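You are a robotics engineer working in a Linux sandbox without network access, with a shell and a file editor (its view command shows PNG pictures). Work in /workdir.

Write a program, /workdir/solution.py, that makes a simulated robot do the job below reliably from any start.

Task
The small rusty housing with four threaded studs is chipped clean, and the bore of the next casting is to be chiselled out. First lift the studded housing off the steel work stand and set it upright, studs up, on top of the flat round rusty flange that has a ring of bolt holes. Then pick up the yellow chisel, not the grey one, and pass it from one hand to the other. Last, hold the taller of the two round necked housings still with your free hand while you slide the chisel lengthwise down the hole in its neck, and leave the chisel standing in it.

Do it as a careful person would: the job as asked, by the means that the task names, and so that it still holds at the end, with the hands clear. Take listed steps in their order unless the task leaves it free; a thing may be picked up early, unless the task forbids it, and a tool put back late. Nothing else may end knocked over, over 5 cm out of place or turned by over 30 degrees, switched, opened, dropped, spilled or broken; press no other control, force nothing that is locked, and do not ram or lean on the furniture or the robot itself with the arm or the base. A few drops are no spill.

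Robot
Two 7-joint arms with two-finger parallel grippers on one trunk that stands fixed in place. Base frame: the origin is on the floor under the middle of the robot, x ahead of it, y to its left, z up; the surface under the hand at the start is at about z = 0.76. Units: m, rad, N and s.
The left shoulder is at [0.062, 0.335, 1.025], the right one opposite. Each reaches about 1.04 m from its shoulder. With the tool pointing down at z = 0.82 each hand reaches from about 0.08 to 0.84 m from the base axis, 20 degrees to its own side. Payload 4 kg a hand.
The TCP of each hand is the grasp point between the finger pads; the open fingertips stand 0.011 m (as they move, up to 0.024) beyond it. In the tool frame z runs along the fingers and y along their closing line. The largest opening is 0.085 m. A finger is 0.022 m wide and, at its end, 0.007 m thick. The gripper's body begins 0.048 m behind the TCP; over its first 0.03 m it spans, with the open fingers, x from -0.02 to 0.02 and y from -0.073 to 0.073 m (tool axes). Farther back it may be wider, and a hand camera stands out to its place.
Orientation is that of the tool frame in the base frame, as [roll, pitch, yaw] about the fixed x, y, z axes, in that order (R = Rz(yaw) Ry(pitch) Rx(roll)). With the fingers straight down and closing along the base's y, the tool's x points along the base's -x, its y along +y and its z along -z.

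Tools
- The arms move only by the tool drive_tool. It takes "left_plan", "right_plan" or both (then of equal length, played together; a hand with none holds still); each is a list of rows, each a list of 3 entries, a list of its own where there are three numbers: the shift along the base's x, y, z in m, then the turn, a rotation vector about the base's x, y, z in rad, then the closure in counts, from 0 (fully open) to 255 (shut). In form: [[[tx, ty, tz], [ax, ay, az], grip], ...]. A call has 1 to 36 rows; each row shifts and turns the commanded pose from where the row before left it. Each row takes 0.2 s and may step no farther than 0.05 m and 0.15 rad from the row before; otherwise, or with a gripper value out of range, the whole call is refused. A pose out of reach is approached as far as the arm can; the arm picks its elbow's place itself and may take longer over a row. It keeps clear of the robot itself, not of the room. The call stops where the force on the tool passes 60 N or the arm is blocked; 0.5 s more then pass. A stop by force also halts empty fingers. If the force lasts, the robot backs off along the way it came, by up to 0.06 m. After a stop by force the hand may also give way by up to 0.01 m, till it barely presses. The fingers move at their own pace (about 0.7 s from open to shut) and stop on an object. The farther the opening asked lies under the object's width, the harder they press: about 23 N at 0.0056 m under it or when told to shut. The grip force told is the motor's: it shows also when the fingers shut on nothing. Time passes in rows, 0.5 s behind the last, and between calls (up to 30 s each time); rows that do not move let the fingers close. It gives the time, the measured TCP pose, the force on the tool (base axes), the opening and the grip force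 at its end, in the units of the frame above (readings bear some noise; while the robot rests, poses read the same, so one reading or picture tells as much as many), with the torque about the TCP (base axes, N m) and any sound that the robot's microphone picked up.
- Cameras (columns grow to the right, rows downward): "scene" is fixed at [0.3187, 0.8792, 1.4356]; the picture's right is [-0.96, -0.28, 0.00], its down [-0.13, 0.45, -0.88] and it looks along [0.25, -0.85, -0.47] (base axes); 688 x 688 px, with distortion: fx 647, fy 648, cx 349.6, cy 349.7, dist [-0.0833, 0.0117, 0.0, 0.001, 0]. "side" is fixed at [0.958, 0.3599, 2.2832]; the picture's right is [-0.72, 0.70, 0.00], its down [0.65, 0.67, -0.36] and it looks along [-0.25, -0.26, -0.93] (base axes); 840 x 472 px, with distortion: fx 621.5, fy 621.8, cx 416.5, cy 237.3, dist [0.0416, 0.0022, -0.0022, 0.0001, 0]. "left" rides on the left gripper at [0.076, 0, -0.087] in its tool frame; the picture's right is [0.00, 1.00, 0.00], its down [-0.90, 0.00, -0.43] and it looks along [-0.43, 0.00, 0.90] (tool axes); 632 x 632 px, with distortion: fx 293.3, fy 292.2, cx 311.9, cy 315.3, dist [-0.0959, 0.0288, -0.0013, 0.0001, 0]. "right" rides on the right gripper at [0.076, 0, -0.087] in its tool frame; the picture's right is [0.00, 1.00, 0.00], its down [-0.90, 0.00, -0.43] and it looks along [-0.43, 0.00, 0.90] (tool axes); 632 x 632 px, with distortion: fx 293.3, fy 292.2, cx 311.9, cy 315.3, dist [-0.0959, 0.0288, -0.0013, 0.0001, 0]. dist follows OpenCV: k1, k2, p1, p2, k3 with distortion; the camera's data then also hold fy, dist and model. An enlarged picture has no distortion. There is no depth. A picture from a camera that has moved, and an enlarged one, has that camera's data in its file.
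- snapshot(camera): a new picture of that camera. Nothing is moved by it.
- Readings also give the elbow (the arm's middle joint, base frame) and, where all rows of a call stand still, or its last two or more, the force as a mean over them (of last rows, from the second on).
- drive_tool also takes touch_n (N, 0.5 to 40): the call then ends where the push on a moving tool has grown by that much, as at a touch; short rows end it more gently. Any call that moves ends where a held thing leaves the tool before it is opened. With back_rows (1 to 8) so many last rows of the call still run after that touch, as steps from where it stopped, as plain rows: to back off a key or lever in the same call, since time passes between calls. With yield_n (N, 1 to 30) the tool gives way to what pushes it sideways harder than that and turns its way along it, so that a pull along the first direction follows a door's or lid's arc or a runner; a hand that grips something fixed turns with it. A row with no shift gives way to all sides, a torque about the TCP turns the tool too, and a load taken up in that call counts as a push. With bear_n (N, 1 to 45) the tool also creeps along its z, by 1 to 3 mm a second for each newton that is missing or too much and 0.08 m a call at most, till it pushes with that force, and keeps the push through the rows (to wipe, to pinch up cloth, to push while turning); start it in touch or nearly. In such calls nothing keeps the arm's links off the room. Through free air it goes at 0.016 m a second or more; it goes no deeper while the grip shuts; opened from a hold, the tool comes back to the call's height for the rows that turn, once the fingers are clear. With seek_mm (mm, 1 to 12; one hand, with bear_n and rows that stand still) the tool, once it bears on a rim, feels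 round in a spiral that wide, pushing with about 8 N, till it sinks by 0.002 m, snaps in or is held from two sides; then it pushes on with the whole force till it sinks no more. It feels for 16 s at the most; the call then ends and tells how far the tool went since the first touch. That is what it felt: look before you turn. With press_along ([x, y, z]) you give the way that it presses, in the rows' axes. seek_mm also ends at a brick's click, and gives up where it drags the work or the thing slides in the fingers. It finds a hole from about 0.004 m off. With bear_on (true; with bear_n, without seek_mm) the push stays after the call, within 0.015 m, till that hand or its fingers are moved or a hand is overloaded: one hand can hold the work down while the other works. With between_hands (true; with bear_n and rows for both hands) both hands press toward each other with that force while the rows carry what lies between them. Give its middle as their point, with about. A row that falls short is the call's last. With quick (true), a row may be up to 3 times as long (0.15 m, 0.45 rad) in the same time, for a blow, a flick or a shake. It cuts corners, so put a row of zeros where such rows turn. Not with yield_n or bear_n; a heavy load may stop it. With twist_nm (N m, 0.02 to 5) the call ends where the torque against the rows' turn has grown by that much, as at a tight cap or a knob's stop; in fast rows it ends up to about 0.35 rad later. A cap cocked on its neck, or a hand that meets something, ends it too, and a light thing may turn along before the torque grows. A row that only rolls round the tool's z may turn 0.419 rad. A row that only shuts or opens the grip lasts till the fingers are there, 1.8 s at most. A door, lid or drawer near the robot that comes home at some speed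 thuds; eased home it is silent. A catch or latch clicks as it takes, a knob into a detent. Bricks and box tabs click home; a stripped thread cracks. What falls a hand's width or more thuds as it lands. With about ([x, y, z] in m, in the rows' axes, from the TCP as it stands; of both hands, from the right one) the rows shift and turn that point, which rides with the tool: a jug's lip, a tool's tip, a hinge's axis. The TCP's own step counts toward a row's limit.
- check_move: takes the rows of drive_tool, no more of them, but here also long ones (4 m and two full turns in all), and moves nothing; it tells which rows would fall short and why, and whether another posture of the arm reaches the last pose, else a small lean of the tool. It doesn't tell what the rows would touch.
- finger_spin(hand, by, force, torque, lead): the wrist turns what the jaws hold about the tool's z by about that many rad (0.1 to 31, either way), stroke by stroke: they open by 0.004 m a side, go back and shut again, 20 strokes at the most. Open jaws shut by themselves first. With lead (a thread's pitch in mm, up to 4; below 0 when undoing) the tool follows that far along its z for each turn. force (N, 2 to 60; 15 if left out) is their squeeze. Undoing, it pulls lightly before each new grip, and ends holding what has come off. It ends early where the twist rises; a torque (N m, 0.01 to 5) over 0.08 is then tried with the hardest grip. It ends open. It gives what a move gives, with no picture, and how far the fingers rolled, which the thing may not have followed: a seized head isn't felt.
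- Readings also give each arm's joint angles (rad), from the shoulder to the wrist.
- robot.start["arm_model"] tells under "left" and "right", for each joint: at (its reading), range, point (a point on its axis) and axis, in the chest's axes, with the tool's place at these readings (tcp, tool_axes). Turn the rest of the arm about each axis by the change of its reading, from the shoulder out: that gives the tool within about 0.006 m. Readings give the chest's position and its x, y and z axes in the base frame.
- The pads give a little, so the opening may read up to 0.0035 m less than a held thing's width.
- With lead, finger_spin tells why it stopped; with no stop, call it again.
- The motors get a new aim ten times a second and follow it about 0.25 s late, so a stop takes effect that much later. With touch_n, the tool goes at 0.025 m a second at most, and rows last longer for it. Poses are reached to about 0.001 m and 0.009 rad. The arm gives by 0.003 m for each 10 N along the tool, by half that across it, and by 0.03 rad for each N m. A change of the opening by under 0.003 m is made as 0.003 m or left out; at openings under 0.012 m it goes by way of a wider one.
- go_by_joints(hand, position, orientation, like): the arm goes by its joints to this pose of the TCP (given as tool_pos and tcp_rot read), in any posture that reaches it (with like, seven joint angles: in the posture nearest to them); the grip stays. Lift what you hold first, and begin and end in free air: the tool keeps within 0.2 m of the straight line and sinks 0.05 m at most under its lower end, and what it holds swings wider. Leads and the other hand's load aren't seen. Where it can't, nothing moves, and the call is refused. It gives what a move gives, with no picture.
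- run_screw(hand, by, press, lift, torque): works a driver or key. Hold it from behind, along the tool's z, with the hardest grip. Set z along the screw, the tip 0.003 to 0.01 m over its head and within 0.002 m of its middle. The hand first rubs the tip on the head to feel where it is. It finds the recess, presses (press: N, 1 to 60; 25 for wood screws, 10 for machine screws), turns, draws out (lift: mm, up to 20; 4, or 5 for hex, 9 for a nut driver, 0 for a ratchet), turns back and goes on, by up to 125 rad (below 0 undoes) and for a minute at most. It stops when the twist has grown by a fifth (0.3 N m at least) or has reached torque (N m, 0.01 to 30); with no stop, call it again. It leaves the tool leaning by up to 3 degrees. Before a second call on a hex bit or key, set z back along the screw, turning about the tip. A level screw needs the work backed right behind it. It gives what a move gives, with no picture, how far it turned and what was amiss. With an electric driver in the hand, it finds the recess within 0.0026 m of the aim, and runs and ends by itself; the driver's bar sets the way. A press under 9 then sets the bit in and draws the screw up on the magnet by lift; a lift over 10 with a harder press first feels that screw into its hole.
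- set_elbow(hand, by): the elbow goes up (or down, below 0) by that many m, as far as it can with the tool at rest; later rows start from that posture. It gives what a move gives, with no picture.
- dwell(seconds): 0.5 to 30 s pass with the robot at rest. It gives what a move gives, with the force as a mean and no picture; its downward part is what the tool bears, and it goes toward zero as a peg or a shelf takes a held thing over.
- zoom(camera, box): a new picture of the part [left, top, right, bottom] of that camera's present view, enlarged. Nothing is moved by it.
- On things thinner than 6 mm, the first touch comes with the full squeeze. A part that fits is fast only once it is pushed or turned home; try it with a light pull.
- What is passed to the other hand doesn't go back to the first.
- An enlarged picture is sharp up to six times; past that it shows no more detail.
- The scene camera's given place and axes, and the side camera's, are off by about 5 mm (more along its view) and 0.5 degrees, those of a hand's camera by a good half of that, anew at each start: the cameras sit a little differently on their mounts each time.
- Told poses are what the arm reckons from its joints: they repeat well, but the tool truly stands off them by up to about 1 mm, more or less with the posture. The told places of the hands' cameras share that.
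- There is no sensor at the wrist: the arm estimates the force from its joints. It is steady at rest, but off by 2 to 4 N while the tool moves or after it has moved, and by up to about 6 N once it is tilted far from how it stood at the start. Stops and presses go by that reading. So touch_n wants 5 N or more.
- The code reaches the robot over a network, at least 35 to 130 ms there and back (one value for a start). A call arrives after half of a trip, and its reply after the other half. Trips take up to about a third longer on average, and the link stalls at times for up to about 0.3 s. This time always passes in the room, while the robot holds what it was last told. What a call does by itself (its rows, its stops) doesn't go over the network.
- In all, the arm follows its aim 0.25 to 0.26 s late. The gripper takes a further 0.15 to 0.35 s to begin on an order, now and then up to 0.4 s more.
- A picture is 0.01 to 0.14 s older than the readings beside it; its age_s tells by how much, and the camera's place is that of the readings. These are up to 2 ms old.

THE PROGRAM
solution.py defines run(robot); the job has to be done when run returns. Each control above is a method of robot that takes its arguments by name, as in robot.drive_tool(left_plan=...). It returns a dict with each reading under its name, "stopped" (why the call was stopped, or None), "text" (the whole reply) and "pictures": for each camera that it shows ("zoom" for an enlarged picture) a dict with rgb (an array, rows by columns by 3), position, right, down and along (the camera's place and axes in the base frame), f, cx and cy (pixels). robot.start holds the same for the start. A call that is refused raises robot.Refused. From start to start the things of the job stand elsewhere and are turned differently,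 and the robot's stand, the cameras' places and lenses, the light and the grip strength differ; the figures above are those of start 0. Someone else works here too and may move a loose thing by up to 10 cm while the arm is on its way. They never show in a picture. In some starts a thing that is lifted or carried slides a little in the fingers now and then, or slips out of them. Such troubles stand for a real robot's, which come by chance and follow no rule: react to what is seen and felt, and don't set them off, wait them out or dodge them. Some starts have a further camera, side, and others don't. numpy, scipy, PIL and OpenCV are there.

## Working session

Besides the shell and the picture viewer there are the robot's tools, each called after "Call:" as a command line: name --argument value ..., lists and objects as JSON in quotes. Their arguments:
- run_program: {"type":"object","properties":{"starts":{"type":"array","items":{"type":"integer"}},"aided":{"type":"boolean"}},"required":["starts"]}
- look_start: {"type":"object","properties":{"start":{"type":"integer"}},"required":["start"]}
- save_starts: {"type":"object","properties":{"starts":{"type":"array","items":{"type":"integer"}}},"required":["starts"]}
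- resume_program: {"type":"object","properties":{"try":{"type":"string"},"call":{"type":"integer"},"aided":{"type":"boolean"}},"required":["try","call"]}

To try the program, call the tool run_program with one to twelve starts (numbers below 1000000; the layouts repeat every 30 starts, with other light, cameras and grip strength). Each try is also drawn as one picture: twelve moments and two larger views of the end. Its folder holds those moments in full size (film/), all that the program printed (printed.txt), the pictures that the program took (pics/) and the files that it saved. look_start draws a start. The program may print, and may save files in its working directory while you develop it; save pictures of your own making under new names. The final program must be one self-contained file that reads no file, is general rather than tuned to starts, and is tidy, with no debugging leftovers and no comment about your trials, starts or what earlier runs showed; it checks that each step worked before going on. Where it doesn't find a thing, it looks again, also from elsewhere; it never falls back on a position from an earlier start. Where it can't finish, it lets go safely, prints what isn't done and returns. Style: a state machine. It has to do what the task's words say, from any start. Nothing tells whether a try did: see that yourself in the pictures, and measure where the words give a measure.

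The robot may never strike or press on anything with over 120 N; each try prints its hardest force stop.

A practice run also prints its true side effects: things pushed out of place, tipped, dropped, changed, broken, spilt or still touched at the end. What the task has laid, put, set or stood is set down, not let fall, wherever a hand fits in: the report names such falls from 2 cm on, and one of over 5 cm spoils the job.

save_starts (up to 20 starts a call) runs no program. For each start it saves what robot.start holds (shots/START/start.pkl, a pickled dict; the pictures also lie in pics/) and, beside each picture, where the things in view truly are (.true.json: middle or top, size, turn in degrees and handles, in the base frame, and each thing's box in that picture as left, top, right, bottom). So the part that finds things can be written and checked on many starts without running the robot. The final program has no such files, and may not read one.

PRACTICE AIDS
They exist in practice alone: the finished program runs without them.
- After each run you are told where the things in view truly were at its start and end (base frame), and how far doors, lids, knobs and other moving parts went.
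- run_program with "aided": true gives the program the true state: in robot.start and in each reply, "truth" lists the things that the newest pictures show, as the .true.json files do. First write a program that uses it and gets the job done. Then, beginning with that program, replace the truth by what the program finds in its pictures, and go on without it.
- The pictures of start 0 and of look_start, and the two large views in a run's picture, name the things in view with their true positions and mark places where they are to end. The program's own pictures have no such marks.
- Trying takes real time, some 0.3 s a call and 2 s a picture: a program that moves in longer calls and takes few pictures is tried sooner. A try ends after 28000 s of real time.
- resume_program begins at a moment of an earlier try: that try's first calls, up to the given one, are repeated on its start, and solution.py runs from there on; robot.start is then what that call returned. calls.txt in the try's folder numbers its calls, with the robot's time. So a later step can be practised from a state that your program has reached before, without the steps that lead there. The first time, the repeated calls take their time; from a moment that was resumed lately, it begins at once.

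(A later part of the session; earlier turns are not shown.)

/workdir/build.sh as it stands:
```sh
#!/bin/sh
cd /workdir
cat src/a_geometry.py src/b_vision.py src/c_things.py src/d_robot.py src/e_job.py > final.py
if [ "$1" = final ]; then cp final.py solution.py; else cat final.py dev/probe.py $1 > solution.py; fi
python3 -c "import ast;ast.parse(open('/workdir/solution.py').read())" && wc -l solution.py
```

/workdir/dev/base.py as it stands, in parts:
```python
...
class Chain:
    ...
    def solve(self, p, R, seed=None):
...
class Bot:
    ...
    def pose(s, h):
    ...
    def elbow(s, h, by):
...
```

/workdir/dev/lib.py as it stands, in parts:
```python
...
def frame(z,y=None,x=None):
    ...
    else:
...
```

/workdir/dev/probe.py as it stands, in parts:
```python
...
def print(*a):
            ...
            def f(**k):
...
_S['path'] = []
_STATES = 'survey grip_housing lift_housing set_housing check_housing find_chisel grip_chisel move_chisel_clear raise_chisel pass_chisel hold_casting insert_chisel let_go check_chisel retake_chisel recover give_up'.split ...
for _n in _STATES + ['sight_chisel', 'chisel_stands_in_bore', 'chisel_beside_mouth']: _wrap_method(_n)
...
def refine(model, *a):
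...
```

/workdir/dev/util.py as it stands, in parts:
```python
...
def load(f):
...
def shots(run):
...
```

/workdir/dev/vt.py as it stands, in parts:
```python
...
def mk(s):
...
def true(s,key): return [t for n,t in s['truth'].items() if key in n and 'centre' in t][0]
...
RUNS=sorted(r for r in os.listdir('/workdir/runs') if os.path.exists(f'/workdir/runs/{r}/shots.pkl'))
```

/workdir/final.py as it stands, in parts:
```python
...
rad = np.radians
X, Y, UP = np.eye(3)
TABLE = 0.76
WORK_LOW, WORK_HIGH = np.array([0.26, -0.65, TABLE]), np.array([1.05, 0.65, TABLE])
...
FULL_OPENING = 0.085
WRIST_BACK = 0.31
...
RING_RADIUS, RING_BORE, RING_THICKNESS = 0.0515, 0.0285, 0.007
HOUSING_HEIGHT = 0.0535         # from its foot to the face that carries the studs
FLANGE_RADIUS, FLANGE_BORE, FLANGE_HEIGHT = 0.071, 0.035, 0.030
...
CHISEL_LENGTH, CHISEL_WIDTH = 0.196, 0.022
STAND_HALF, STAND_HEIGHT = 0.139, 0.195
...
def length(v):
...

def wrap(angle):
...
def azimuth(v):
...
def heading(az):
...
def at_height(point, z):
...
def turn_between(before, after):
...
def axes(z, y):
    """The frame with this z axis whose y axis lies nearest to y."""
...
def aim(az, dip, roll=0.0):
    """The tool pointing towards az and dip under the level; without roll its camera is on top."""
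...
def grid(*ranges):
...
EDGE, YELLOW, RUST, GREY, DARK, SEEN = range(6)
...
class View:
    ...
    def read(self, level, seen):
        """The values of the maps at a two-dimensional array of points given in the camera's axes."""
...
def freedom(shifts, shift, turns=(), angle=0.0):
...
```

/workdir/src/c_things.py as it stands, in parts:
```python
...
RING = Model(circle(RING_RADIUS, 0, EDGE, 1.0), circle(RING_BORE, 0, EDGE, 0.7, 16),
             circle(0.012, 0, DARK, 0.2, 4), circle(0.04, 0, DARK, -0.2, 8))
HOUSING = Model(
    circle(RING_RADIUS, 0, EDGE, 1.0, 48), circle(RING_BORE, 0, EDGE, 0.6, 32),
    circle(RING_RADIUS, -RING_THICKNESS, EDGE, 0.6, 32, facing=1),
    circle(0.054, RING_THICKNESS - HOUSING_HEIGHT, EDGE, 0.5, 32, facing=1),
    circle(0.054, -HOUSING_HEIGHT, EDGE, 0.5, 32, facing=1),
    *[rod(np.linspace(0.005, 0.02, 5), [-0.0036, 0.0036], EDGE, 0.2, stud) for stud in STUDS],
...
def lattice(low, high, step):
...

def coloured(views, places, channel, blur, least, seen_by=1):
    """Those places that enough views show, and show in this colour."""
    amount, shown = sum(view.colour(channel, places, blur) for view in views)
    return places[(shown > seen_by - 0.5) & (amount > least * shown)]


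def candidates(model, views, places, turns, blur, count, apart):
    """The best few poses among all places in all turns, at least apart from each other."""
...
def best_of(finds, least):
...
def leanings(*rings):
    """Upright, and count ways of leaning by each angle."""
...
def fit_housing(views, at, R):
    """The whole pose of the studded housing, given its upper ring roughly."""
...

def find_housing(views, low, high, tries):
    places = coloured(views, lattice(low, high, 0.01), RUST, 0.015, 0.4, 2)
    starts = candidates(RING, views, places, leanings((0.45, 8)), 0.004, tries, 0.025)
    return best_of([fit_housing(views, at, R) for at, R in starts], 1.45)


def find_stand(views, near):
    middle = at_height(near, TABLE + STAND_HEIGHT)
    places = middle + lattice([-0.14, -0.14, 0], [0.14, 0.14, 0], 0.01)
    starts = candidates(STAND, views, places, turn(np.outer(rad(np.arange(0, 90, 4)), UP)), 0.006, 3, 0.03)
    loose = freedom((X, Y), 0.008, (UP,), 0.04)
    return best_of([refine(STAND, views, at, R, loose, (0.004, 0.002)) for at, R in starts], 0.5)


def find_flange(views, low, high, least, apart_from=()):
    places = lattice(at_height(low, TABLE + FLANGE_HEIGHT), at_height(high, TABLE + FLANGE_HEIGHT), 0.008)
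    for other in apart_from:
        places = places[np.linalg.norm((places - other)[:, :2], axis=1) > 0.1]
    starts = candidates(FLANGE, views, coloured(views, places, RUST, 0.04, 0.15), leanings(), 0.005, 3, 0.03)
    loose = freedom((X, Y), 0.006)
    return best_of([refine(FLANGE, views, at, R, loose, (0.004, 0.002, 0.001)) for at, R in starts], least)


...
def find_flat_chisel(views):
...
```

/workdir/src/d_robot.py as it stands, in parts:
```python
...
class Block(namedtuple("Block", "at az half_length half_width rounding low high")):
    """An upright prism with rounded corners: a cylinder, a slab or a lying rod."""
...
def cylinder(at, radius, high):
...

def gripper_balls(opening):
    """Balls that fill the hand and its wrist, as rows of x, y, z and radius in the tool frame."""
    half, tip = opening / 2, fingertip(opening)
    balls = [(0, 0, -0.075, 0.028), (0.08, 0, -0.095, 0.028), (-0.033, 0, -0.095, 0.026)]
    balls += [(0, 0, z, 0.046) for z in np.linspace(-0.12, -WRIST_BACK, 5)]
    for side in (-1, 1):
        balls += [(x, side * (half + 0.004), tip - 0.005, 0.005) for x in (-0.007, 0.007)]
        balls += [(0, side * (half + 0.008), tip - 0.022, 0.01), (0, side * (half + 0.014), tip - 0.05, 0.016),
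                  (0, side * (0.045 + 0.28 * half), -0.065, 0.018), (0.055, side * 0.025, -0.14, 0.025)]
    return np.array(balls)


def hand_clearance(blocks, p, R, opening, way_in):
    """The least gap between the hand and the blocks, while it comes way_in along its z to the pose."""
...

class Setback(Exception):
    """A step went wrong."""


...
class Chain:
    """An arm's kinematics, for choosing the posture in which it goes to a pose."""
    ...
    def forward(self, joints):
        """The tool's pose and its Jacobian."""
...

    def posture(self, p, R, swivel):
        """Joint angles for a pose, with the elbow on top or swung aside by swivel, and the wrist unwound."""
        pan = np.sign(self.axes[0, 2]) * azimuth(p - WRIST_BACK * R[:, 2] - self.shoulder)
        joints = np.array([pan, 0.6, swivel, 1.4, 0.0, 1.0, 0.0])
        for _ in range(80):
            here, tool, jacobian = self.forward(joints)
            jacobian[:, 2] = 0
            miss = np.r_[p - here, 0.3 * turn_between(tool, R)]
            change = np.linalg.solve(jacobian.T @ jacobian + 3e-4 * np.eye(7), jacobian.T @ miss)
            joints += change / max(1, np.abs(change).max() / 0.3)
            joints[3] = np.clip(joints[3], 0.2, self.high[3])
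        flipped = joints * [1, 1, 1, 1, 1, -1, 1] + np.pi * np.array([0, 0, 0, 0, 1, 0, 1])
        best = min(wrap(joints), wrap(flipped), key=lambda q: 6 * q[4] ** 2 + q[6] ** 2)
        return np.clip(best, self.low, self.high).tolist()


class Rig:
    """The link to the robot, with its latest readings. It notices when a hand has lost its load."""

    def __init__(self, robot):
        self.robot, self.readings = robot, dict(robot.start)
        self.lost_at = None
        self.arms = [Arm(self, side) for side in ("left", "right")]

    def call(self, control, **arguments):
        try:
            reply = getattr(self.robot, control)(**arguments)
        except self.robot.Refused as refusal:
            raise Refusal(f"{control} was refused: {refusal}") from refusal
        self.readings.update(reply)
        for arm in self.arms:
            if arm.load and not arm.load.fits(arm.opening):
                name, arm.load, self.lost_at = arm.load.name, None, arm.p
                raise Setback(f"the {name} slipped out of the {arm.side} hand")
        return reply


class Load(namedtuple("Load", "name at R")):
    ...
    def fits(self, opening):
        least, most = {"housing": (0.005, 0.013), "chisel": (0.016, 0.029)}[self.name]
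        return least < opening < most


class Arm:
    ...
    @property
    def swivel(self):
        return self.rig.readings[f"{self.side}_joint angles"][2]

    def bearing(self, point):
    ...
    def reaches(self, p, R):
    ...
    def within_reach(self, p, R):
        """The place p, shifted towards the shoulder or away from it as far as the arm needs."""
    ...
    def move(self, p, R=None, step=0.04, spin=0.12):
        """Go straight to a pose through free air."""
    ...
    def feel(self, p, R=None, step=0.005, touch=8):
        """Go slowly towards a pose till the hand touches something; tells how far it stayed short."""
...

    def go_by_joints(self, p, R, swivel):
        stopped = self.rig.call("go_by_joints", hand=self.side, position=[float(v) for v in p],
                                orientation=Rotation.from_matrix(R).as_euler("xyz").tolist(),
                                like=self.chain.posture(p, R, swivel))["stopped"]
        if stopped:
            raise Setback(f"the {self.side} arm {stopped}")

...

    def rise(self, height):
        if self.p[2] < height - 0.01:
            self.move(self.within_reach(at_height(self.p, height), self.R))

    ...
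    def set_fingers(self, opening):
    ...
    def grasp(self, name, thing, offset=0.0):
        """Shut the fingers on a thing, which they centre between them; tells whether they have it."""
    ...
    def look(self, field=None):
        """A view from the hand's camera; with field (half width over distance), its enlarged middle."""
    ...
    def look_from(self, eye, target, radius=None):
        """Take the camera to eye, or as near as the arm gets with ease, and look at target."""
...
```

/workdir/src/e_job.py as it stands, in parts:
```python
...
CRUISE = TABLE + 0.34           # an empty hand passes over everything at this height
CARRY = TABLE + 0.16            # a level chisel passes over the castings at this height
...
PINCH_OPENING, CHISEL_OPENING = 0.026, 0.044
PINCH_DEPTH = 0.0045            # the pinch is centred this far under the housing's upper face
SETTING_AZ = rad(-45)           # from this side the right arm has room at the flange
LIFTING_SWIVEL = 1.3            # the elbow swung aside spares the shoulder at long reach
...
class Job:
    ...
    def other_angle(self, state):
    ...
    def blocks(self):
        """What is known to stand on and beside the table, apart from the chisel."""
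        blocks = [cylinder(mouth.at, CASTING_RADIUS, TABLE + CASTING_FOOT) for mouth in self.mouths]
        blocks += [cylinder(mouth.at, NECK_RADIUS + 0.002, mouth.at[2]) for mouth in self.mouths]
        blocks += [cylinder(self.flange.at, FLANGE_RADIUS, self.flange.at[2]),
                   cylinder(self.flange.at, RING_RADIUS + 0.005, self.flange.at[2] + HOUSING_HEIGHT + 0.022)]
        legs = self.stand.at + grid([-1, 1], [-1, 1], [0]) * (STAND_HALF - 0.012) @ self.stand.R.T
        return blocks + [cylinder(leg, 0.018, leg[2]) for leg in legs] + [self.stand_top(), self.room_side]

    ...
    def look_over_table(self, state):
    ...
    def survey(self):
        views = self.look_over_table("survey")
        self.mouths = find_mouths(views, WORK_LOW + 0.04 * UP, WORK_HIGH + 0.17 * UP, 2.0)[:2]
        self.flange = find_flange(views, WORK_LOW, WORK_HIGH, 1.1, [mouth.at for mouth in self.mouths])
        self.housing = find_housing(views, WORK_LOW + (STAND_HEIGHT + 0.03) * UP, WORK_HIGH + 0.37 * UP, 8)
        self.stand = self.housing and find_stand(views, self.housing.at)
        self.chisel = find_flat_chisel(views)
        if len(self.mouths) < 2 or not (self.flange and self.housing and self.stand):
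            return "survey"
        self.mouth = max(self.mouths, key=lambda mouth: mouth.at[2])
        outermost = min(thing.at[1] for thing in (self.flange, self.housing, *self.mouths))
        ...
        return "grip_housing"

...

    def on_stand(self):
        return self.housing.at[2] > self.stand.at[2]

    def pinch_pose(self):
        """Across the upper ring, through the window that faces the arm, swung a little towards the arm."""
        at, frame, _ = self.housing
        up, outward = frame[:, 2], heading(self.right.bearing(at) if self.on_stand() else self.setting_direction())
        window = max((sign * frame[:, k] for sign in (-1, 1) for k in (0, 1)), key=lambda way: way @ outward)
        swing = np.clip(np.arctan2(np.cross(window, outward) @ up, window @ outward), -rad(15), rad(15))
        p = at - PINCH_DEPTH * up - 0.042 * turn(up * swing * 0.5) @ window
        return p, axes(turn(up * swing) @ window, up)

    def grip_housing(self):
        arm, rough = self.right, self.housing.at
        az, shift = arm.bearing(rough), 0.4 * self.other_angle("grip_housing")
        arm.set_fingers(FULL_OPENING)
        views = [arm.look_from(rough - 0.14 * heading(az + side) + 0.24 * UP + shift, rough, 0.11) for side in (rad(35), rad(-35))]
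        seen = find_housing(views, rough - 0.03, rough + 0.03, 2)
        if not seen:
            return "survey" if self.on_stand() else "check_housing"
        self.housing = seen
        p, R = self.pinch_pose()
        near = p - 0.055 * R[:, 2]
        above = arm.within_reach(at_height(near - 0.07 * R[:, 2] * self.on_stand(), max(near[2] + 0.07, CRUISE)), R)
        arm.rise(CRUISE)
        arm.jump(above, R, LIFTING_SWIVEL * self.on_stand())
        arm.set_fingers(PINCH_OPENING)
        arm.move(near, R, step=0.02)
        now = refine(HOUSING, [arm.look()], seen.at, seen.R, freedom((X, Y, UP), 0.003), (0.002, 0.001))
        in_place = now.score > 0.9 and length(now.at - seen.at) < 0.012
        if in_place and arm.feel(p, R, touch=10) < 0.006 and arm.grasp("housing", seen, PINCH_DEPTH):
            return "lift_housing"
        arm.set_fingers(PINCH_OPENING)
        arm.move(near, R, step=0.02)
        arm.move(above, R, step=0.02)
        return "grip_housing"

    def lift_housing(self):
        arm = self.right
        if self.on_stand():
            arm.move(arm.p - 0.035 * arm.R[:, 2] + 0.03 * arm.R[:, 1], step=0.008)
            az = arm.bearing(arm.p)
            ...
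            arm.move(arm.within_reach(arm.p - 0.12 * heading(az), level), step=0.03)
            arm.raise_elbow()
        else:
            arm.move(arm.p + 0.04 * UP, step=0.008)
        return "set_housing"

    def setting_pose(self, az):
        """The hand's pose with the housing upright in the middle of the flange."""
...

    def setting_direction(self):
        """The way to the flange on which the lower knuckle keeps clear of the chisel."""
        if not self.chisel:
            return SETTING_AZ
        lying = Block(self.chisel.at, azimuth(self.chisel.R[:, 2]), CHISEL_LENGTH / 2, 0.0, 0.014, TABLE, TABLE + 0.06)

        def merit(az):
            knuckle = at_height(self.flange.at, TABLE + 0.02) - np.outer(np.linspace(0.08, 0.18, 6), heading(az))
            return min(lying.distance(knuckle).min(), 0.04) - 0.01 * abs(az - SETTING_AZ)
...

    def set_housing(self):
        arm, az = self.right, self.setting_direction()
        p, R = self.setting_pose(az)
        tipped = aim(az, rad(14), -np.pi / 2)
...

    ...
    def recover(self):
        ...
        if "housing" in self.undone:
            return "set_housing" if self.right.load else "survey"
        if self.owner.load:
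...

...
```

```bash
cd /workdir && for r in 014_start27 014_start18 014_start17 014_start29; do echo $r; grep -A7 -m1 '== lift_housing' runs/$r/log.txt | grep '^#' | grep -v snapshot | sed -E 's/ F\[[^]]*\]//; s/, /,/g' | cut -c1-150; done
```

```text
014_start27
#24 68.6 drive[6] right [0.818,0.094,1.092] w0.0087 q[1.1,1.0,1.2,1.1,-1.4,0.4,2.1] e[0.24,-0.02,1.25]  
#25 72.1 drive[6] right [0.766,0.065,1.107] w0.0087 q[1.2,1.4,1.7,1.7,-2.9,1.0,3.1] e[0.22,0.06,1.09]  
#26 73.5 drive[4] right [0.66,0.006,1.107] w0.0087 q[1.3,1.6,2.0,2.1,-2.9,1.3,2.8] e[0.19,0.07,1.0]  
#27 75.0 set_e right [0.661,0.006,1.106] w0.0087 q[1.3,1.4,1.8,2.1,-2.9,1.3,3.1] e[0.16,0.07,1.09] OUT-OF-REACH 
#30 76.0 drive[1] right [0.661,0.006,1.106] w0.0087 q[1.3,1.4,1.8,2.1,-2.9,1.3,3.1] e[0.17,0.07,1.08]  
#31 78.0 drive[7] right [0.632,-0.122,1.057] w0.0087 q[1.5,1.6,1.9,2.2,-2.5,0.8,2.5] e[0.1,0.09,1.0]  
#32 79.2 drive[1] right [0.632,-0.122,1.056] w0.0315 q[1.5,1.6,1.9,2.2,-2.5,0.8,2.5] e[0.1,0.09,1.0]  
014_start18
#24 62.2 drive[6] right [0.869,0.042,1.092] w0.009 q[0.9,1.0,1.2,1.1,1.6,-0.5,-0.9] e[0.28,-0.04,1.23]  
#25 64.5 drive[5] right [0.814,0.018,1.108] w0.009 q[1.1,1.2,1.4,1.6,0.2,-0.9,0.2] e[0.25,0.02,1.16]  
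#26 66.7 drive[4] right [0.706,-0.032,1.106] w0.009 q[1.3,1.2,1.5,2.0,0.2,-1.2,0.3] e[0.19,0.04,1.18]  
#27 70.7 set_e right [0.705,-0.033,1.107] w0.009 q[1.1,0.8,1.1,2.0,0.2,-1.1,0.8] e[0.21,-0.05,1.31] OUT-OF-REACH 
#28 72.5 drive[5] right [0.688,-0.123,1.074] w0.009 q[1.3,0.9,1.1,2.1,-0.2,-0.8,0.9] e[0.17,-0.02,1.29]  
#29 73.8 drive[1] right [0.688,-0.123,1.072] w0.032 q[1.3,0.9,1.1,2.1,-0.2,-0.8,0.9] e[0.17,-0.03,1.3]  
#30 77.4 dwell right [0.688,-0.123,1.072] w0.032 q[1.3,0.9,1.1,2.1,-0.2,-0.8,0.9] e[0.17,-0.03,1.3]  
014_start17
#24 67.0 drive[6] right [0.818,-0.008,1.092] w0.0088 q[1.0,0.9,1.1,1.4,1.3,-0.4,-0.4] e[0.24,-0.06,1.29]  
#25 68.9 drive[5] right [0.763,-0.032,1.107] w0.0088 q[1.2,1.2,1.4,1.8,0.2,-1.0,0.3] e[0.23,0.02,1.18]  
#26 71.0 drive[4] right [0.653,-0.077,1.104] w0.0088 q[1.3,1.1,1.5,2.2,0.3,-1.3,0.3] e[0.18,0.03,1.21]  
#27 72.2 dwell right [0.653,-0.078,1.105] w0.0088 q[1.3,1.1,1.5,2.2,0.3,-1.3,0.3] e[0.17,0.03,1.21]  
#28 75.5 set_e right [0.653,-0.078,1.105] w0.0088 q[0.7,0.5,0.4,2.2,0.0,-1.1,1.4] e[0.23,-0.2,1.39] OUT-OF-REACH 
#29 78.2 drive[10] right [0.628,-0.25,1.039] w0.0088 q[0.9,0.6,0.5,2.2,-1.0,-1.0,1.7] e[0.21,-0.13,1.37]  
#30 79.4 drive[1] right [0.628,-0.25,1.038] w0.032 q[0.9,0.6,0.5,2.2,-1.0,-1.0,1.7] e[0.21,-0.14,1.37]  
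014_start29
#24 67.8 drive[6] right [0.82,0.093,1.092] w0.0088 q[1.1,1.0,1.2,1.1,1.7,-0.4,-1.0] e[0.24,-0.01,1.24]  
#25 70.2 drive[6] right [0.768,0.064,1.107] w0.0088 q[1.2,1.3,1.5,1.7,0.2,-0.9,0.1] e[0.21,0.04,1.15]  
#26 72.3 drive[4] right [0.664,0.006,1.106] w0.0084 q[1.3,1.2,1.6,2.1,0.2,-1.2,0.2] e[0.16,0.05,1.17]  
#27 76.2 set_e right [0.663,0.006,1.106] w0.0084 q[1.3,1.0,1.4,2.1,0.2,-1.2,0.5] e[0.16,0.02,1.24] OUT-OF-REACH 
#28 80.4 go_by right [0.663,0.006,1.105] w0.0084 q[0.5,0.6,0.0,2.1,0.0,-1.1,1.6] e[0.26,-0.22,1.38]  
#29 81.4 drive[2] right [0.658,-0.016,1.097] w0.0084 q[0.6,0.6,0.0,2.1,-0.1,-1.1,1.6] e[0.25,-0.22,1.38]  
#30 82.5 drive[1] right [0.658,-0.016,1.096] w0.0315 q[0.6,0.6,0.0,2.1,-0.1,-1.1,1.6] e[0.25,-0.22,1.38]  
```

```bash
cd /workdir && python3 - <<'E'
def rep(old,new):
    global s
    assert s.count(old)==1,(old,s.count(old)); s=s.replace(old,new)
s=open('src/d_robot.py').read()
old=s[s.index("    def posture(self"):s.index("class Rig:")]
rep(old,'''    def solve(self, p, R, joints):
        """Joint angles for a pose, near to the given ones and with the same swivel of the elbow."""
        joints = np.array(joints, float)
        for _ in range(80):
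            here, tool, jacobian = self.forward(joints)
            jacobian[:, SWIVEL] = 0
            miss = np.r_[p - here, 0.3 * turn_between(tool, R)]
            change = np.linalg.solve(jacobian.T @ jacobian + 3e-4 * np.eye(7), jacobian.T @ miss)
            joints += change / max(1, np.abs(change).max() / 0.3)
            joints[ELBOW] = np.clip(joints[ELBOW], 0.2, self.high[ELBOW])
        return joints

    def posture(self, p, R, swivel):
        """Joint angles for a pose, with the elbow on top or swung aside by swivel, and the wrist unwound."""
        pan = np.sign(self.axes[0, 2]) * azimuth(p - WRIST_BACK * R[:, 2] - self.shoulder)
        joints = self.solve(p, R, [pan, 0.6, swivel, 1.4, 0.0, 1.0, 0.0])
        flipped = joints * [1, 1, 1, 1, 1, -1, 1] + np.pi * np.array([0, 0, 0, 0, 1, 0, 1])
        best = min(wrap(joints), wrap(flipped), key=lambda q: 6 * (q[4] - swivel) ** 2 + q[6] ** 2)
        return np.clip(best, self.low, self.high)

    def can_take(self, p, R):
        return length(self.forward(self.posture(p, R, 0.0))[0] - p) < 0.003


''')
rep('''class Setback(Exception):''','''SWIVEL, ELBOW = 2, 3            # among an arm's seven joints


class Setback(Exception):''')
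rep('''    def swivel(self):
        return self.rig.readings[f"{self.side}_joint angles"][2]''','''    def joints(self):
        return np.array(self.rig.readings[f"{self.side}_joint angles"])''')
old=s[s.index("    def go_by_joints(self"):s.index("    def rise(self")]
rep(old,'''    def go_by_joints(self, p, R, like):
        stopped = self.rig.call("go_by_joints", hand=self.side, position=p.tolist(), like=like.tolist(),
                                orientation=Rotation.from_matrix(R).as_euler("xyz").tolist())["stopped"]
        if stopped:
            raise Setback(f"the {self.side} arm {stopped}")

    def jump(self, p, R, swivel=0.0):
        """Go to a pose in a posture chosen afresh; if need be by way of a plain one, or straight."""
        posture = self.chain.posture(p, R, swivel)
        try:
            return self.go_by_joints(p, R, posture)
        except Refusal:
            halfway = at_height((self.p + p) / 2, max(self.p[2], p[2]))
            plain = aim(self.bearing(halfway), rad(65))
        try:
            self.go_by_joints(halfway, plain, self.chain.posture(halfway, plain, 0.0))
            self.go_by_joints(p, R, posture)
        except Refusal:
            self.move(p, R)
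            if length(self.p - p) > 0.02 or length(turn_between(self.R, R)) > 0.1:
                raise

    def raise_elbow(self):
        """Swing the elbow back on top, in hops so short that the tool hardly leaves its pose."""
        p, R, joints = self.p, self.R, self.joints
        hops = int(abs(joints[SWIVEL]) / 0.45)
        for swivel in np.linspace(joints[SWIVEL], 0.0, hops + 1)[1:]:
            joints[SWIVEL] = swivel
            joints = self.chain.solve(p, R, joints)
            self.go_by_joints(p, R, np.clip(joints, self.chain.low, self.chain.high))

''')
rep('"housing": (0.005, 0.013)','"housing": (0.005, 0.02)')
rep('''def gripper_balls(opening):''','''def lying_rod(chisel):
    return Block(chisel.at, azimuth(chisel.R[:, 2]), CHISEL_LENGTH / 2, 0.0, 0.014, TABLE, TABLE + 0.04)


TABLE_TOP = Block(np.zeros(3), 0.0, 2.0, 2.0, 0.0, 0.0, TABLE)


def gripper_balls(opening):''')
open('src/d_robot.py','w').write(s)

s=open('src/e_job.py').read()
rep('''        blocks += [cylinder(self.flange.at, FLANGE_RADIUS, self.flange.at[2]),
                   cylinder(self.flange.at, RING_RADIUS + 0.005, self.flange.at[2] + HOUSING_HEIGHT + 0.022)]
''','''        blocks += [cylinder(self.flange.at, FLANGE_RADIUS, self.flange.at[2])]
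        if "housing" not in self.undone:
            blocks += [cylinder(self.housing.at, RING_RADIUS + 0.005, self.housing.at[2] + 0.022)]
''')
rep('self.housing = find_housing(views, WORK_LOW + (STAND_HEIGHT + 0.03) * UP, WORK_HIGH + 0.37 * UP, 8)','self.housing = find_raised_housing(views)')
old=s[s.index("    def on_stand"):s.index("    def setting_pose")]
rep(old,'''    def on_stand(self):
        return self.housing.at[2] > self.stand.at[2]

    def search_housing(self):
        """The housing is not where it was thought to be: look on the table and the flange, then on the stand."""
        for arm in self.rig.arms:
            arm.rise(CRUISE)
            arm.set_fingers(FULL_OPENING)
        views = self.look_over_table("search_housing")
        seen = find_fallen_housing(views, [mouth.at for mouth in self.mouths]) or find_raised_housing(views)
        self.housing, self.chisel = seen or self.housing, find_flat_chisel(views) or self.chisel
        return "grip_housing" if seen else "search_housing"

    def pinches(self):
        """Each way to pinch the upper ring through a window between the ribs: its merit and the pose."""
        arm, (at, frame, _) = self.right, self.housing
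        up, best_az = frame[:, 2], arm.bearing(at) if self.on_stand() else SETTING_AZ
        blocks = self.blocks() + [TABLE_TOP] + ([lying_rod(self.chisel)] if self.chisel else [])
        for window, swing, dip in rad(grid([0, 90, 180, 270], np.arange(-15, 16, 5), [0, 12, 24])):
            p = at - PINCH_DEPTH * up - 0.042 * frame @ heading(window + swing / 2)
            R = axes(frame @ heading(window + swing) - np.tan(dip) * up, up)
            gap = 0.01 if self.on_stand() else min(hand_clearance(blocks, p + rise * UP, R, PINCH_OPENING, 0.055)
                                                   for rise in (0.0, 0.07, 0.14))
            if gap > 0 and arm.reaches(p, R) and arm.reaches(p - 0.055 * R[:, 2], R) and arm.chain.can_take(p, R):
                yield 200 * min(gap, 0.005) - abs(wrap(azimuth(R[:, 2]) - best_az)) - 2 * dip, p, R

    def grip_housing(self):
        arm, rough = self.right, self.housing.at
        az, eye = arm.bearing(rough), at_height(rough, max(rough[2] + 0.24, CRUISE + 0.06)) + 0.4 * self.other_angle("grip_housing")
        arm.set_fingers(FULL_OPENING)
        views = [arm.look_from(eye - 0.14 * heading(az + side), rough, 0.11) for side in (rad(35), rad(-35))]
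        seen = find_housing(views, rough - 0.03, rough + 0.03, 2)
        self.housing = seen or self.housing
        pinches = seen and list(self.pinches())
        if not pinches:
            return "search_housing"
        _, p, R = max(pinches, key=lambda pinch: pinch[0])
        near = p - 0.055 * R[:, 2]
        above = arm.within_reach(at_height(near - 0.07 * R[:, 2] * self.on_stand(), max(near[2] + 0.07, CRUISE)), R)
        arm.rise(CRUISE)
        arm.jump(above, R, LIFTING_SWIVEL * self.on_stand())
        arm.set_fingers(PINCH_OPENING)
        arm.move(near, R, step=0.02)
        now = refine(HOUSING, [arm.look()], seen.at, seen.R, freedom((X, Y, UP), 0.003), (0.002, 0.001))
        in_place = now.score > 0.9 and length(now.at - seen.at) < 0.012
        if in_place and arm.feel(p, R, touch=10) < 0.006 and arm.grasp("housing", seen, PINCH_DEPTH):
            return "lift_housing"
        arm.set_fingers(PINCH_OPENING)
        arm.move(near, R, step=0.02)
        arm.move(above, R, step=0.02)
        return "grip_housing"

    def lift_housing(self):
        arm = self.right
        az = azimuth(arm.R[:, 2])
        level = aim(az, 0.0, -np.pi / 2)
        if self.on_stand():
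            arm.move(arm.p - 0.035 * arm.R[:, 2] + 0.03 * arm.R[:, 1], step=0.008)
            arm.move(arm.p - 0.06 * heading(az) + 0.015 * UP, level, 0.02, 0.09)
        else:
            arm.move(arm.p + 0.06 * UP, level, 0.008, 0.07)
        arm.move(arm.within_reach(at_height(arm.p - 0.12 * heading(az), max(arm.p[2], CARRY + 0.05)), level), step=0.03)
        arm.raise_elbow()
        return "set_housing"

''')
old=s[s.index("    def setting_direction"):s.index("    def set_housing")]
rep(old,'''    def setting_direction(self):
        """The way to the flange on which the hand keeps clear of the chisel."""
        def merit(az):
            gap = hand_clearance([lying_rod(self.chisel)], *self.setting_pose(az), PINCH_OPENING, 0.06)
            return min(gap, 0.02) - 0.01 * abs(az - SETTING_AZ)
        return max(rad(np.arange(-70, 16, 5)), key=merit) if self.chisel else SETTING_AZ

''')
rep('''        arm.raise_elbow()
        p, R = self.setting_pose(az)''','''        p, R = self.setting_pose(az)''')
rep('''        if not seen:
            return "check_housing"''','''        if not seen:
            return "search_housing" if self.visits["check_housing"] % 2 == 0 else "check_housing"''')
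rep('''            return "set_housing" if self.right.load else "survey"''','''            return "set_housing" if self.right.load else "search_housing" if self.room_side else "survey"''')
open('src/e_job.py','w').write(s)

s=open('src/c_things.py').read()
old=s[s.index("def find_housing("):s.index("def find_stand")]
rep(old,'''def find_housing(views, low, high, tries, others=()):
    places = coloured(views, away_from(lattice(low, high, 0.01), others), RUST, 0.015, 0.4, 2)
    starts = candidates(RING, views, places, leanings((0.45, 8)), 0.004, tries, 0.025)
    return best_of([fit_housing(views, at, R) for at, R in starts], 1.45)


def find_raised_housing(views):
    return find_housing(views, WORK_LOW + (STAND_HEIGHT + 0.03) * UP, WORK_HIGH + (STAND_HEIGHT + 0.17) * UP, 8)


def find_fallen_housing(views, others):
    return find_housing(views, WORK_LOW + HOUSING_HEIGHT * UP, WORK_HIGH + (HOUSING_HEIGHT + FLANGE_HEIGHT) * UP, 6, others)


''')
rep('''def find_flange(views, low, high, least, apart_from=()):
    places = lattice(at_height(low, TABLE + FLANGE_HEIGHT), at_height(high, TABLE + FLANGE_HEIGHT), 0.008)
    for other in apart_from:
        places = places[np.linalg.norm((places - other)[:, :2], axis=1) > 0.1]
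''','''def find_flange(views, low, high, least, others=()):
    places = away_from(lattice(at_height(low, TABLE + FLANGE_HEIGHT), at_height(high, TABLE + FLANGE_HEIGHT), 0.008), others)
''')
rep('''def coloured(views''','''def away_from(places, others):
    for other in others:
        places = places[np.linalg.norm((places - other)[:, :2], axis=1) > 0.1]
    return places


def coloured(views''')
open('src/c_things.py','w').write(s)
s=open('dev/probe.py').read()
rep("'survey grip_housing","'survey search_housing grip_housing")
open('dev/probe.py','w').write(s)
E
./build.sh; cat > /tmp/i.py <<'E'
exec(open('/workdir/dev/vt.py').read()); exec(open('/workdir/src/d_robot.py').read()+open('/workdir/src/e_job.py').read())
st=pickle.load(open('/workdir/shots/0/start.pkl','rb')); ch=Chain(st,'right')
for q0 in ([1.3,1.2,1.6,2.1,0.2,-1.2,0.2],[1.3,1.1,1.35,2.0,0.2,-1.2,0.3]):
  q=np.array(q0); p,R,_=ch.forward(q); hops=int(abs(q[2])/0.45)
  for sw in np.linspace(q[2],0,hops+1)[1:]:
    q2=q.copy(); q2[2]=sw; q2=ch.solve(p,R,q2); m=ch.forward((q+q2)/2); print(q2.round(2),'mid dev',(m[0]-p).round(3),np.degrees(length(turn_between(R,m[1]))).round(1)); q=q2
for run in [r for r in RUNS if r[:3]=='014']+['013_start17','013_start15']:
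    S=shots(run); D=[s for s in S if s['tag']=='dropped'] or [s for s in S if s['tag']=='survey'][6:12]
    V=[mk(s) for s in D]; t=true(D[-1],'studded'); M=[np.array(true(D[-1],k)['centre']) for k in ('tall bearing',)]; M.append(M[0]+[-0.139,0.048,0])
    t0=time.process_time(); f=find_fallen_housing(V,M)
    C=[mk(s) for s in S if s['tag']=='close']; g=f and C and find_housing(C,f.at-.03,f.at+.03,2)
    sh=lambda f: f and (f.at.round(3),f.R[:,2].round(2),round(f.score,2))
    print(run,t['centre'],t['tilt'],sh(f),'close',sh(g),round(time.process_time()-t0,1))
E
python3 /tmp/i.py
```

```text
1412 solution.py
[ 1.15  0.77  1.07  2.1   0.1  -1.12  0.86] mid dev [ 0.009 -0.014 -0.013] 1.5
[ 0.83  0.58  0.53  2.09  0.02 -1.1   1.28] mid dev [ 0.004 -0.004 -0.013] 1.1
[ 0.44  0.54  0.    2.07 -0.04 -1.11  1.59] mid dev [ 0.002 -0.    -0.009] 0.7
[ 1.11  0.81  0.9   1.99  0.17 -1.13  0.78] mid dev [ 0.006 -0.008 -0.011] 1.2
[ 0.83  0.68  0.45  1.98  0.13 -1.08  1.13] mid dev [ 0.003 -0.003 -0.009] 0.8
[ 0.52  0.64  0.    1.97  0.08 -1.06  1.42] mid dev [ 0.001 -0.001 -0.007] 0.6
014_start17 [0.52, -0.104, 0.797] 0 (array([ 0.522, -0.102,  0.814]), array([-0.01,  0.01,  1.  ]), 1.7) close None 6.4
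014_start18 [0.804, -0.119, 0.813] 93 None close None 4.6
014_start24 [0.569, 0.949, 0.813] 93 None close None 5.1
014_start25 [0.512, 0.058, 0.797] 0 (array([0.848, 0.125, 0.897]), array([0.79, 0.22, 0.57]), 1.47) close None 5.7
014_start26 [0.571, -0.012, 0.807] 12 (array([ 0.574, -0.005,  0.825]), array([-0.01,  0.19,  0.98]), 1.8) close (array([ 0.57 , -0.008,  0.823]), array([-0.  ,  0.18,  0.98]), 1.55) 5.3
014_start27 [0.335, -0.106, 0.797] 0 (array([0.819, 0.104, 0.94 ]), array([0.79, 0.22, 0.57]), 1.63) close None 4.8
014_start28 [0.508, -0.024, 0.797] 0 (array([ 0.506, -0.024,  0.814]), array([0.01, 0.02, 1.  ]), 1.9) close None 4.9
014_start29 [0.709, -0.022, 0.798] 2 (array([ 0.712, -0.021,  0.813]), array([0.02, 0.01, 1.  ]), 1.57) close None 6.5
013_start17 [0.69, -0.451, 0.827] 0 (array([ 0.691, -0.449,  0.843]), array([0.01, 0.03, 1.  ]), 2.09) close [] 5.9
013_start15 [0.877, 0.088, 1.022] 25 (array([0.861, 0.113, 0.876]), array([0.81, 0.23, 0.54]), 1.5) close [] 5.7
```

```bash
cd /workdir && ls && cat build.sh && cat src/a_geometry.py src/b_vision.py
```

```text
build.sh
dev
final.py
lg
pics
runs
shots
solution.py
src
start0
view
#!/bin/sh
cd /workdir
cat src/a_geometry.py src/b_vision.py src/c_things.py src/d_robot.py src/e_job.py > final.py
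if [ "$1" = final ]; then cp final.py solution.py; else cat final.py dev/probe.py $1 > solution.py; fi
python3 -c "import ast;ast.parse(open('/workdir/solution.py').read())" && wc -l solution.py
"""Set the studded housing on the flange, pass the yellow chisel from hand to hand and
stand it in the bore of the taller necked housing while the free hand holds that still."""
from collections import Counter, namedtuple

import cv2
import numpy as np
from scipy.spatial.transform import Rotation

rad = np.radians
X, Y, UP = np.eye(3)
TABLE = 0.76
WORK_LOW, WORK_HIGH = np.array([0.26, -0.65, TABLE]), np.array([1.05, 0.65, TABLE])

# The gripper, in its tool frame.
FULL_OPENING = 0.085
WRIST_BACK = 0.31
CAMERA_AT = np.array([0.076, 0.0, -0.087])
CAMERA_DIP = 0.444

# The sizes of the things.
RING_RADIUS, RING_BORE, RING_THICKNESS = 0.0515, 0.0285, 0.007
HOUSING_HEIGHT = 0.0535         # from its foot to the face that carries the studs
FLANGE_RADIUS, FLANGE_BORE, FLANGE_HEIGHT = 0.071, 0.035, 0.030
NECK_RADIUS, NECK_BORE, CASTING_RADIUS, CASTING_FOOT = 0.0305, 0.020, 0.068, 0.040
CHISEL_LENGTH, CHISEL_WIDTH = 0.196, 0.022
STAND_HALF, STAND_HEIGHT = 0.139, 0.195


# ---------------------------------------------------------------- geometry

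def unit(v):
    v = np.asarray(v, float)
    return v / np.linalg.norm(v)


def length(v):
    return float(np.linalg.norm(v))


def wrap(angle):
    return (angle + np.pi) % (2 * np.pi) - np.pi


def azimuth(v):
    return float(np.arctan2(v[1], v[0]))


def heading(az):
    return np.array([np.cos(az), np.sin(az), 0.0])


def at_height(point, z):
    return np.array([point[0], point[1], z])


def angle_between(a, b):
    return float(np.arccos(np.clip(unit(a) @ unit(b), -1, 1)))


def turn(rotation_vector):
    return Rotation.from_rotvec(rotation_vector).as_matrix()


def turn_between(before, after):
    return Rotation.from_matrix(after @ before.T).as_rotvec()


def turn_onto(a, b):
    """The shortest turn that takes direction a to direction b."""
    return turn(unit(np.cross(a, b) + 1e-12) * angle_between(a, b))


def axes(z, y):
    """The frame with this z axis whose y axis lies nearest to y."""
    z = unit(z)
    y = unit(y - z * (y @ z))
    return np.column_stack([np.cross(y, z), y, z])


def aim(az, dip, roll=0.0):
    """The tool pointing towards az and dip under the level; without roll its camera is on top."""
    return turn(UP * az) @ turn(Y * dip) @ axes(X, -Y) @ turn(UP * roll)


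def view_pose(eye, target, az):
    """The tool pose that puts its camera at eye, looking at target, with the picture's top towards az."""
    R = axes(np.subtract(target, eye), heading(az - np.pi / 2)) @ turn(Y * CAMERA_DIP)
    return eye - R @ CAMERA_AT, R


def grid(*ranges):
    return np.stack(np.meshgrid(*ranges, indexing="ij"), -1).reshape(-1, len(ranges))


def fingertip(opening):
    """How far the fingertips stand beyond the TCP."""
    return 0.024 - 0.013 * (opening / FULL_OPENING) ** 3


# ---------------------------------------------------------------- pictures

EDGE, YELLOW, RUST, GREY, DARK, SEEN = range(6)


def gripper_hulls(p, R, opening):
    """Convex parts, as corner points, that together cover a gripper."""
    def slab(half_x, y0, y1, z):
        return grid([-half_x, half_x], [y0, y1], [z])

    half = opening / 2
    tip = fingertip(opening) + 0.002
    parts = [np.vstack([slab(0.021, -0.04, 0.04, -0.052), slab(0.04, -0.04, 0.04, -0.082)])]
    for side in (-1, 1):
        pad = slab(0.012, side * (half - 0.001), side * (half + 0.011), tip - 0.036)
        parts.append(np.vstack([pad, pad + 0.036 * UP]))
        parts.append(np.vstack([slab(0.016, side * (half - 0.001), side * (half + 0.02), tip - 0.044),
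                                slab(0.021, side * 0.004, side * 0.075, -0.075), pad]))
    return [p + part @ R.T for part in parts]


class View:
    """A picture freed of distortion, as maps of edges and colours; the grippers are blanked out."""

    def __init__(self, picture, hulls=()):
        self.eye = np.array(picture["position"], float)
        self.axes = np.array([picture["right"], picture["down"], picture["along"]], float)
        self.f = float(picture["f"])
        self.middle = np.array([picture["cx"], picture["cy"]], np.float32)
        rgb = np.ascontiguousarray(picture["rgb"])
        if picture.get("dist") is not None:
            ideal = np.array([[self.f, 0, self.middle[0]], [0, self.f, self.middle[1]], [0, 0, 1]])
            real = ideal.copy()
            real[1, 1] = picture.get("fy", self.f)
            rgb = cv2.undistort(rgb, real, np.array(picture["dist"], float), None, ideal)
        self.rgb = rgb
        clear = np.ones(rgb.shape[:2], np.uint8)
        for hull in hulls:
            seen = (hull - self.eye) @ self.axes.T
            if seen[:, 2].min() > 0.005:
                cv2.fillConvexPoly(clear, cv2.convexHull(self.pixels(seen).astype(np.int32)), 0)
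        sharp = cv2.GaussianBlur(self.measure(rgb) * clear[..., None], (0, 0), 0.5)
        self.pyramid = [sharp, cv2.GaussianBlur(sharp, (0, 0), 0.87)]
        for _ in range(5):
            self.pyramid.append(cv2.GaussianBlur(cv2.pyrDown(self.pyramid[-1]), (0, 0), 0.6))

    @staticmethod
    def measure(rgb):
        """Per pixel: the edge direction as a doubled angle, and how yellow, rusty, grey and dark it is."""
        def ramp(value, low, high):
            return np.clip((value - low) / (high - low), 0, 1)

        colour = cv2.GaussianBlur(rgb.astype(np.float32), (0, 0), 0.9)
        du, dv = (cv2.Sobel(np.sqrt(colour + 10), -1, *order, scale=1 / 8) for order in ((1, 0), (0, 1)))
        uu, vv, uv = (du * du).mean(-1), (dv * dv).mean(-1), (du * dv).mean(-1)
        strength = uu + vv + 0.06
        red, green, blue = cv2.split(colour)
        top = colour.max(-1)
        yellow = ramp((green - blue) / (top + 5), 0.34, 0.44)
        rust = ramp((red - green) / (top + 10), 0.14, 0.26) * (1 - yellow)
        grey = ramp((top - colour.min(-1)) / (top + 10), 0.40, 0.22)
        dark = ramp(top / np.percentile(top, 90), 0.45, 0.20)
        return np.dstack([(vv - uu) / strength, -2 * uv / strength, yellow, rust, grey, dark, np.ones_like(top)])

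    def pixels(self, seen):
        return seen[..., :2] / np.maximum(seen[..., 2:], 1e-3) * self.f + self.middle

    def level(self, blur, near):
        """The level of the pyramid that is smeared by about blur metres for a thing at near."""
        return int(np.clip(round(np.log2(self.f * blur / length(near - self.eye))) + 1, 0, len(self.pyramid) - 1))

    def read(self, level, seen):
        """The values of the maps at a two-dimensional array of points given in the camera's axes."""
        where = np.clip(self.pixels(seen) / 2 ** max(level - 1, 0), -9, 9999).astype(np.float32)
        return cv2.remap(self.pyramid[level], where, None, cv2.INTER_LINEAR)

    def colour(self, channel, points, blur):
        """How much of a colour lies at each point, and whether this view shows the point at all."""
        parts = np.array_split((points - self.eye) @ self.axes.T, len(points) // 30000 + 1)
        return np.array([np.concatenate([self.read(level, part[None])[0, :, kind + 1] for part in parts])
                         for level, kind in ((self.level(blur, points.mean(0)), channel), (0, SEEN))])


# ---------------------------------------------------------------- models

Found = namedtuple("Found", "at R score")


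class Model:
    """Samples on a thing's outline and faces, each with the edge or colour expected there.

    A sample has a place, the direction of its edge, a sideways offset as seen from the camera
    (the outline of a rod), a facing (it is hidden when that points away) and a weight.
    """

    def __init__(self, *groups):
        table = np.vstack(groups).astype(np.float32)
        self.place, self.along, self.facing = table[:, 0:3], table[:, 3:6], table[:, 6:9]
        self.offset = table[:, 9]
        self.weight = table[:, 10:]

    def score(self, view, at, R, blur):
        """How well each of many poses agrees with the view."""
        level = view.level(blur, at.mean(0))
        total = []
        for first in range(0, len(at), 500):
            frame = (view.axes @ R[first:first + 500]).transpose(0, 2, 1).astype(np.float32)
            shift = ((at[first:first + 500] - view.eye) @ view.axes.T).astype(np.float32)
            seen, along = self.place @ frame + shift[:, None], self.along @ frame
            side = np.cross(along, seen)
            values = view.read(level, seen + side * (self.offset / np.sqrt((side * side).sum(-1) + 1e-12))[..., None])
            du, dv = side[..., 1], -side[..., 0]
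            values[..., 1] = (values[..., 0] * (du * du - dv * dv) + values[..., 1] * 2 * du * dv) / (du * du + dv * dv + 1e-12)
            shown = ((self.facing @ frame) * seen).sum(-1) <= 0
            total.append(((values[..., 1:] * self.weight).sum(-1) * shown).sum(-1))
        return np.concatenate(total)


def samples(place, along, facing, offset, channel, weight, par=0.0):
    """Rows for a Model. A sample that is in sight counts against it when it reads less than par."""
    weights = weight / len(place) * (np.eye(6)[channel] - par * np.eye(6)[SEEN])
    columns = [place, along, facing, np.reshape(offset, (-1, 1)), weights]
    return np.hstack([np.broadcast_to(c, (len(place), np.shape(c)[-1])) for c in columns])


def circle(radius, z, channel, weight, count=24, facing=0):
    out = np.array([heading(a) for a in np.arange(count) * 2 * np.pi / count])
    return samples(out * radius + z * UP, np.cross(UP, out), out * facing, 0.0, channel, weight)


def rod(heights, offsets, channel, weight, middle=(0, 0), par=0.0):
    table = grid([middle[0]], [middle[1]], heights, offsets)
    return samples(table[:, :3], UP, np.zeros(3), table[:, 3], channel, weight, par)


def edge(start, end, weight, count=10):
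    return samples(np.linspace(start, end, count + 2)[1:-1], unit(np.subtract(end, start)), np.zeros(3), 0.0, EDGE, weight)


def agreement(model, views, at, R, blur):
    return sum(model.score(view, at, R, blur) for view in views)


def refine(model, views, at, R, freedom, blurs):
    """Climb to the best pose nearby. The rows of freedom are the likely steps, as shift and turn.

    The score that comes back is the mean over the two views that agree best.
    """
    random = np.random.default_rng(0)
    count = len(freedom)
    mean, spread = np.zeros(count), np.eye(count)
    for blur in blurs:
        spread = spread + np.eye(count) * (0.5 * blur / blurs[0]) ** 2
        for _ in range(4):
            trials = random.multivariate_normal(mean, spread, 50 * count)
            steps = trials @ freedom
            scores = agreement(model, views, at + steps[:, :3], turn(steps[:, 3:]) @ R, blur)
            best = trials[np.argsort(-scores)[:6 * count]]
            spread = 0.3 * spread + 0.7 * (best - mean).T @ (best - mean) / len(best)
            mean = best.mean(0)
    step = mean @ freedom
    at, R = at + step[:3], turn(step[3:]) @ R
    scores = sorted(float(model.score(view, at[None], R[None], blurs[-1])[0]) for view in views)
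    return Found(at, R, float(np.mean(scores[-2:])))


def freedom(shifts, shift, turns=(), angle=0.0):
    none = np.zeros(3)
    return np.array([np.r_[shift * v, none] for v in shifts] + [np.r_[none, angle * v] for v in turns])
```

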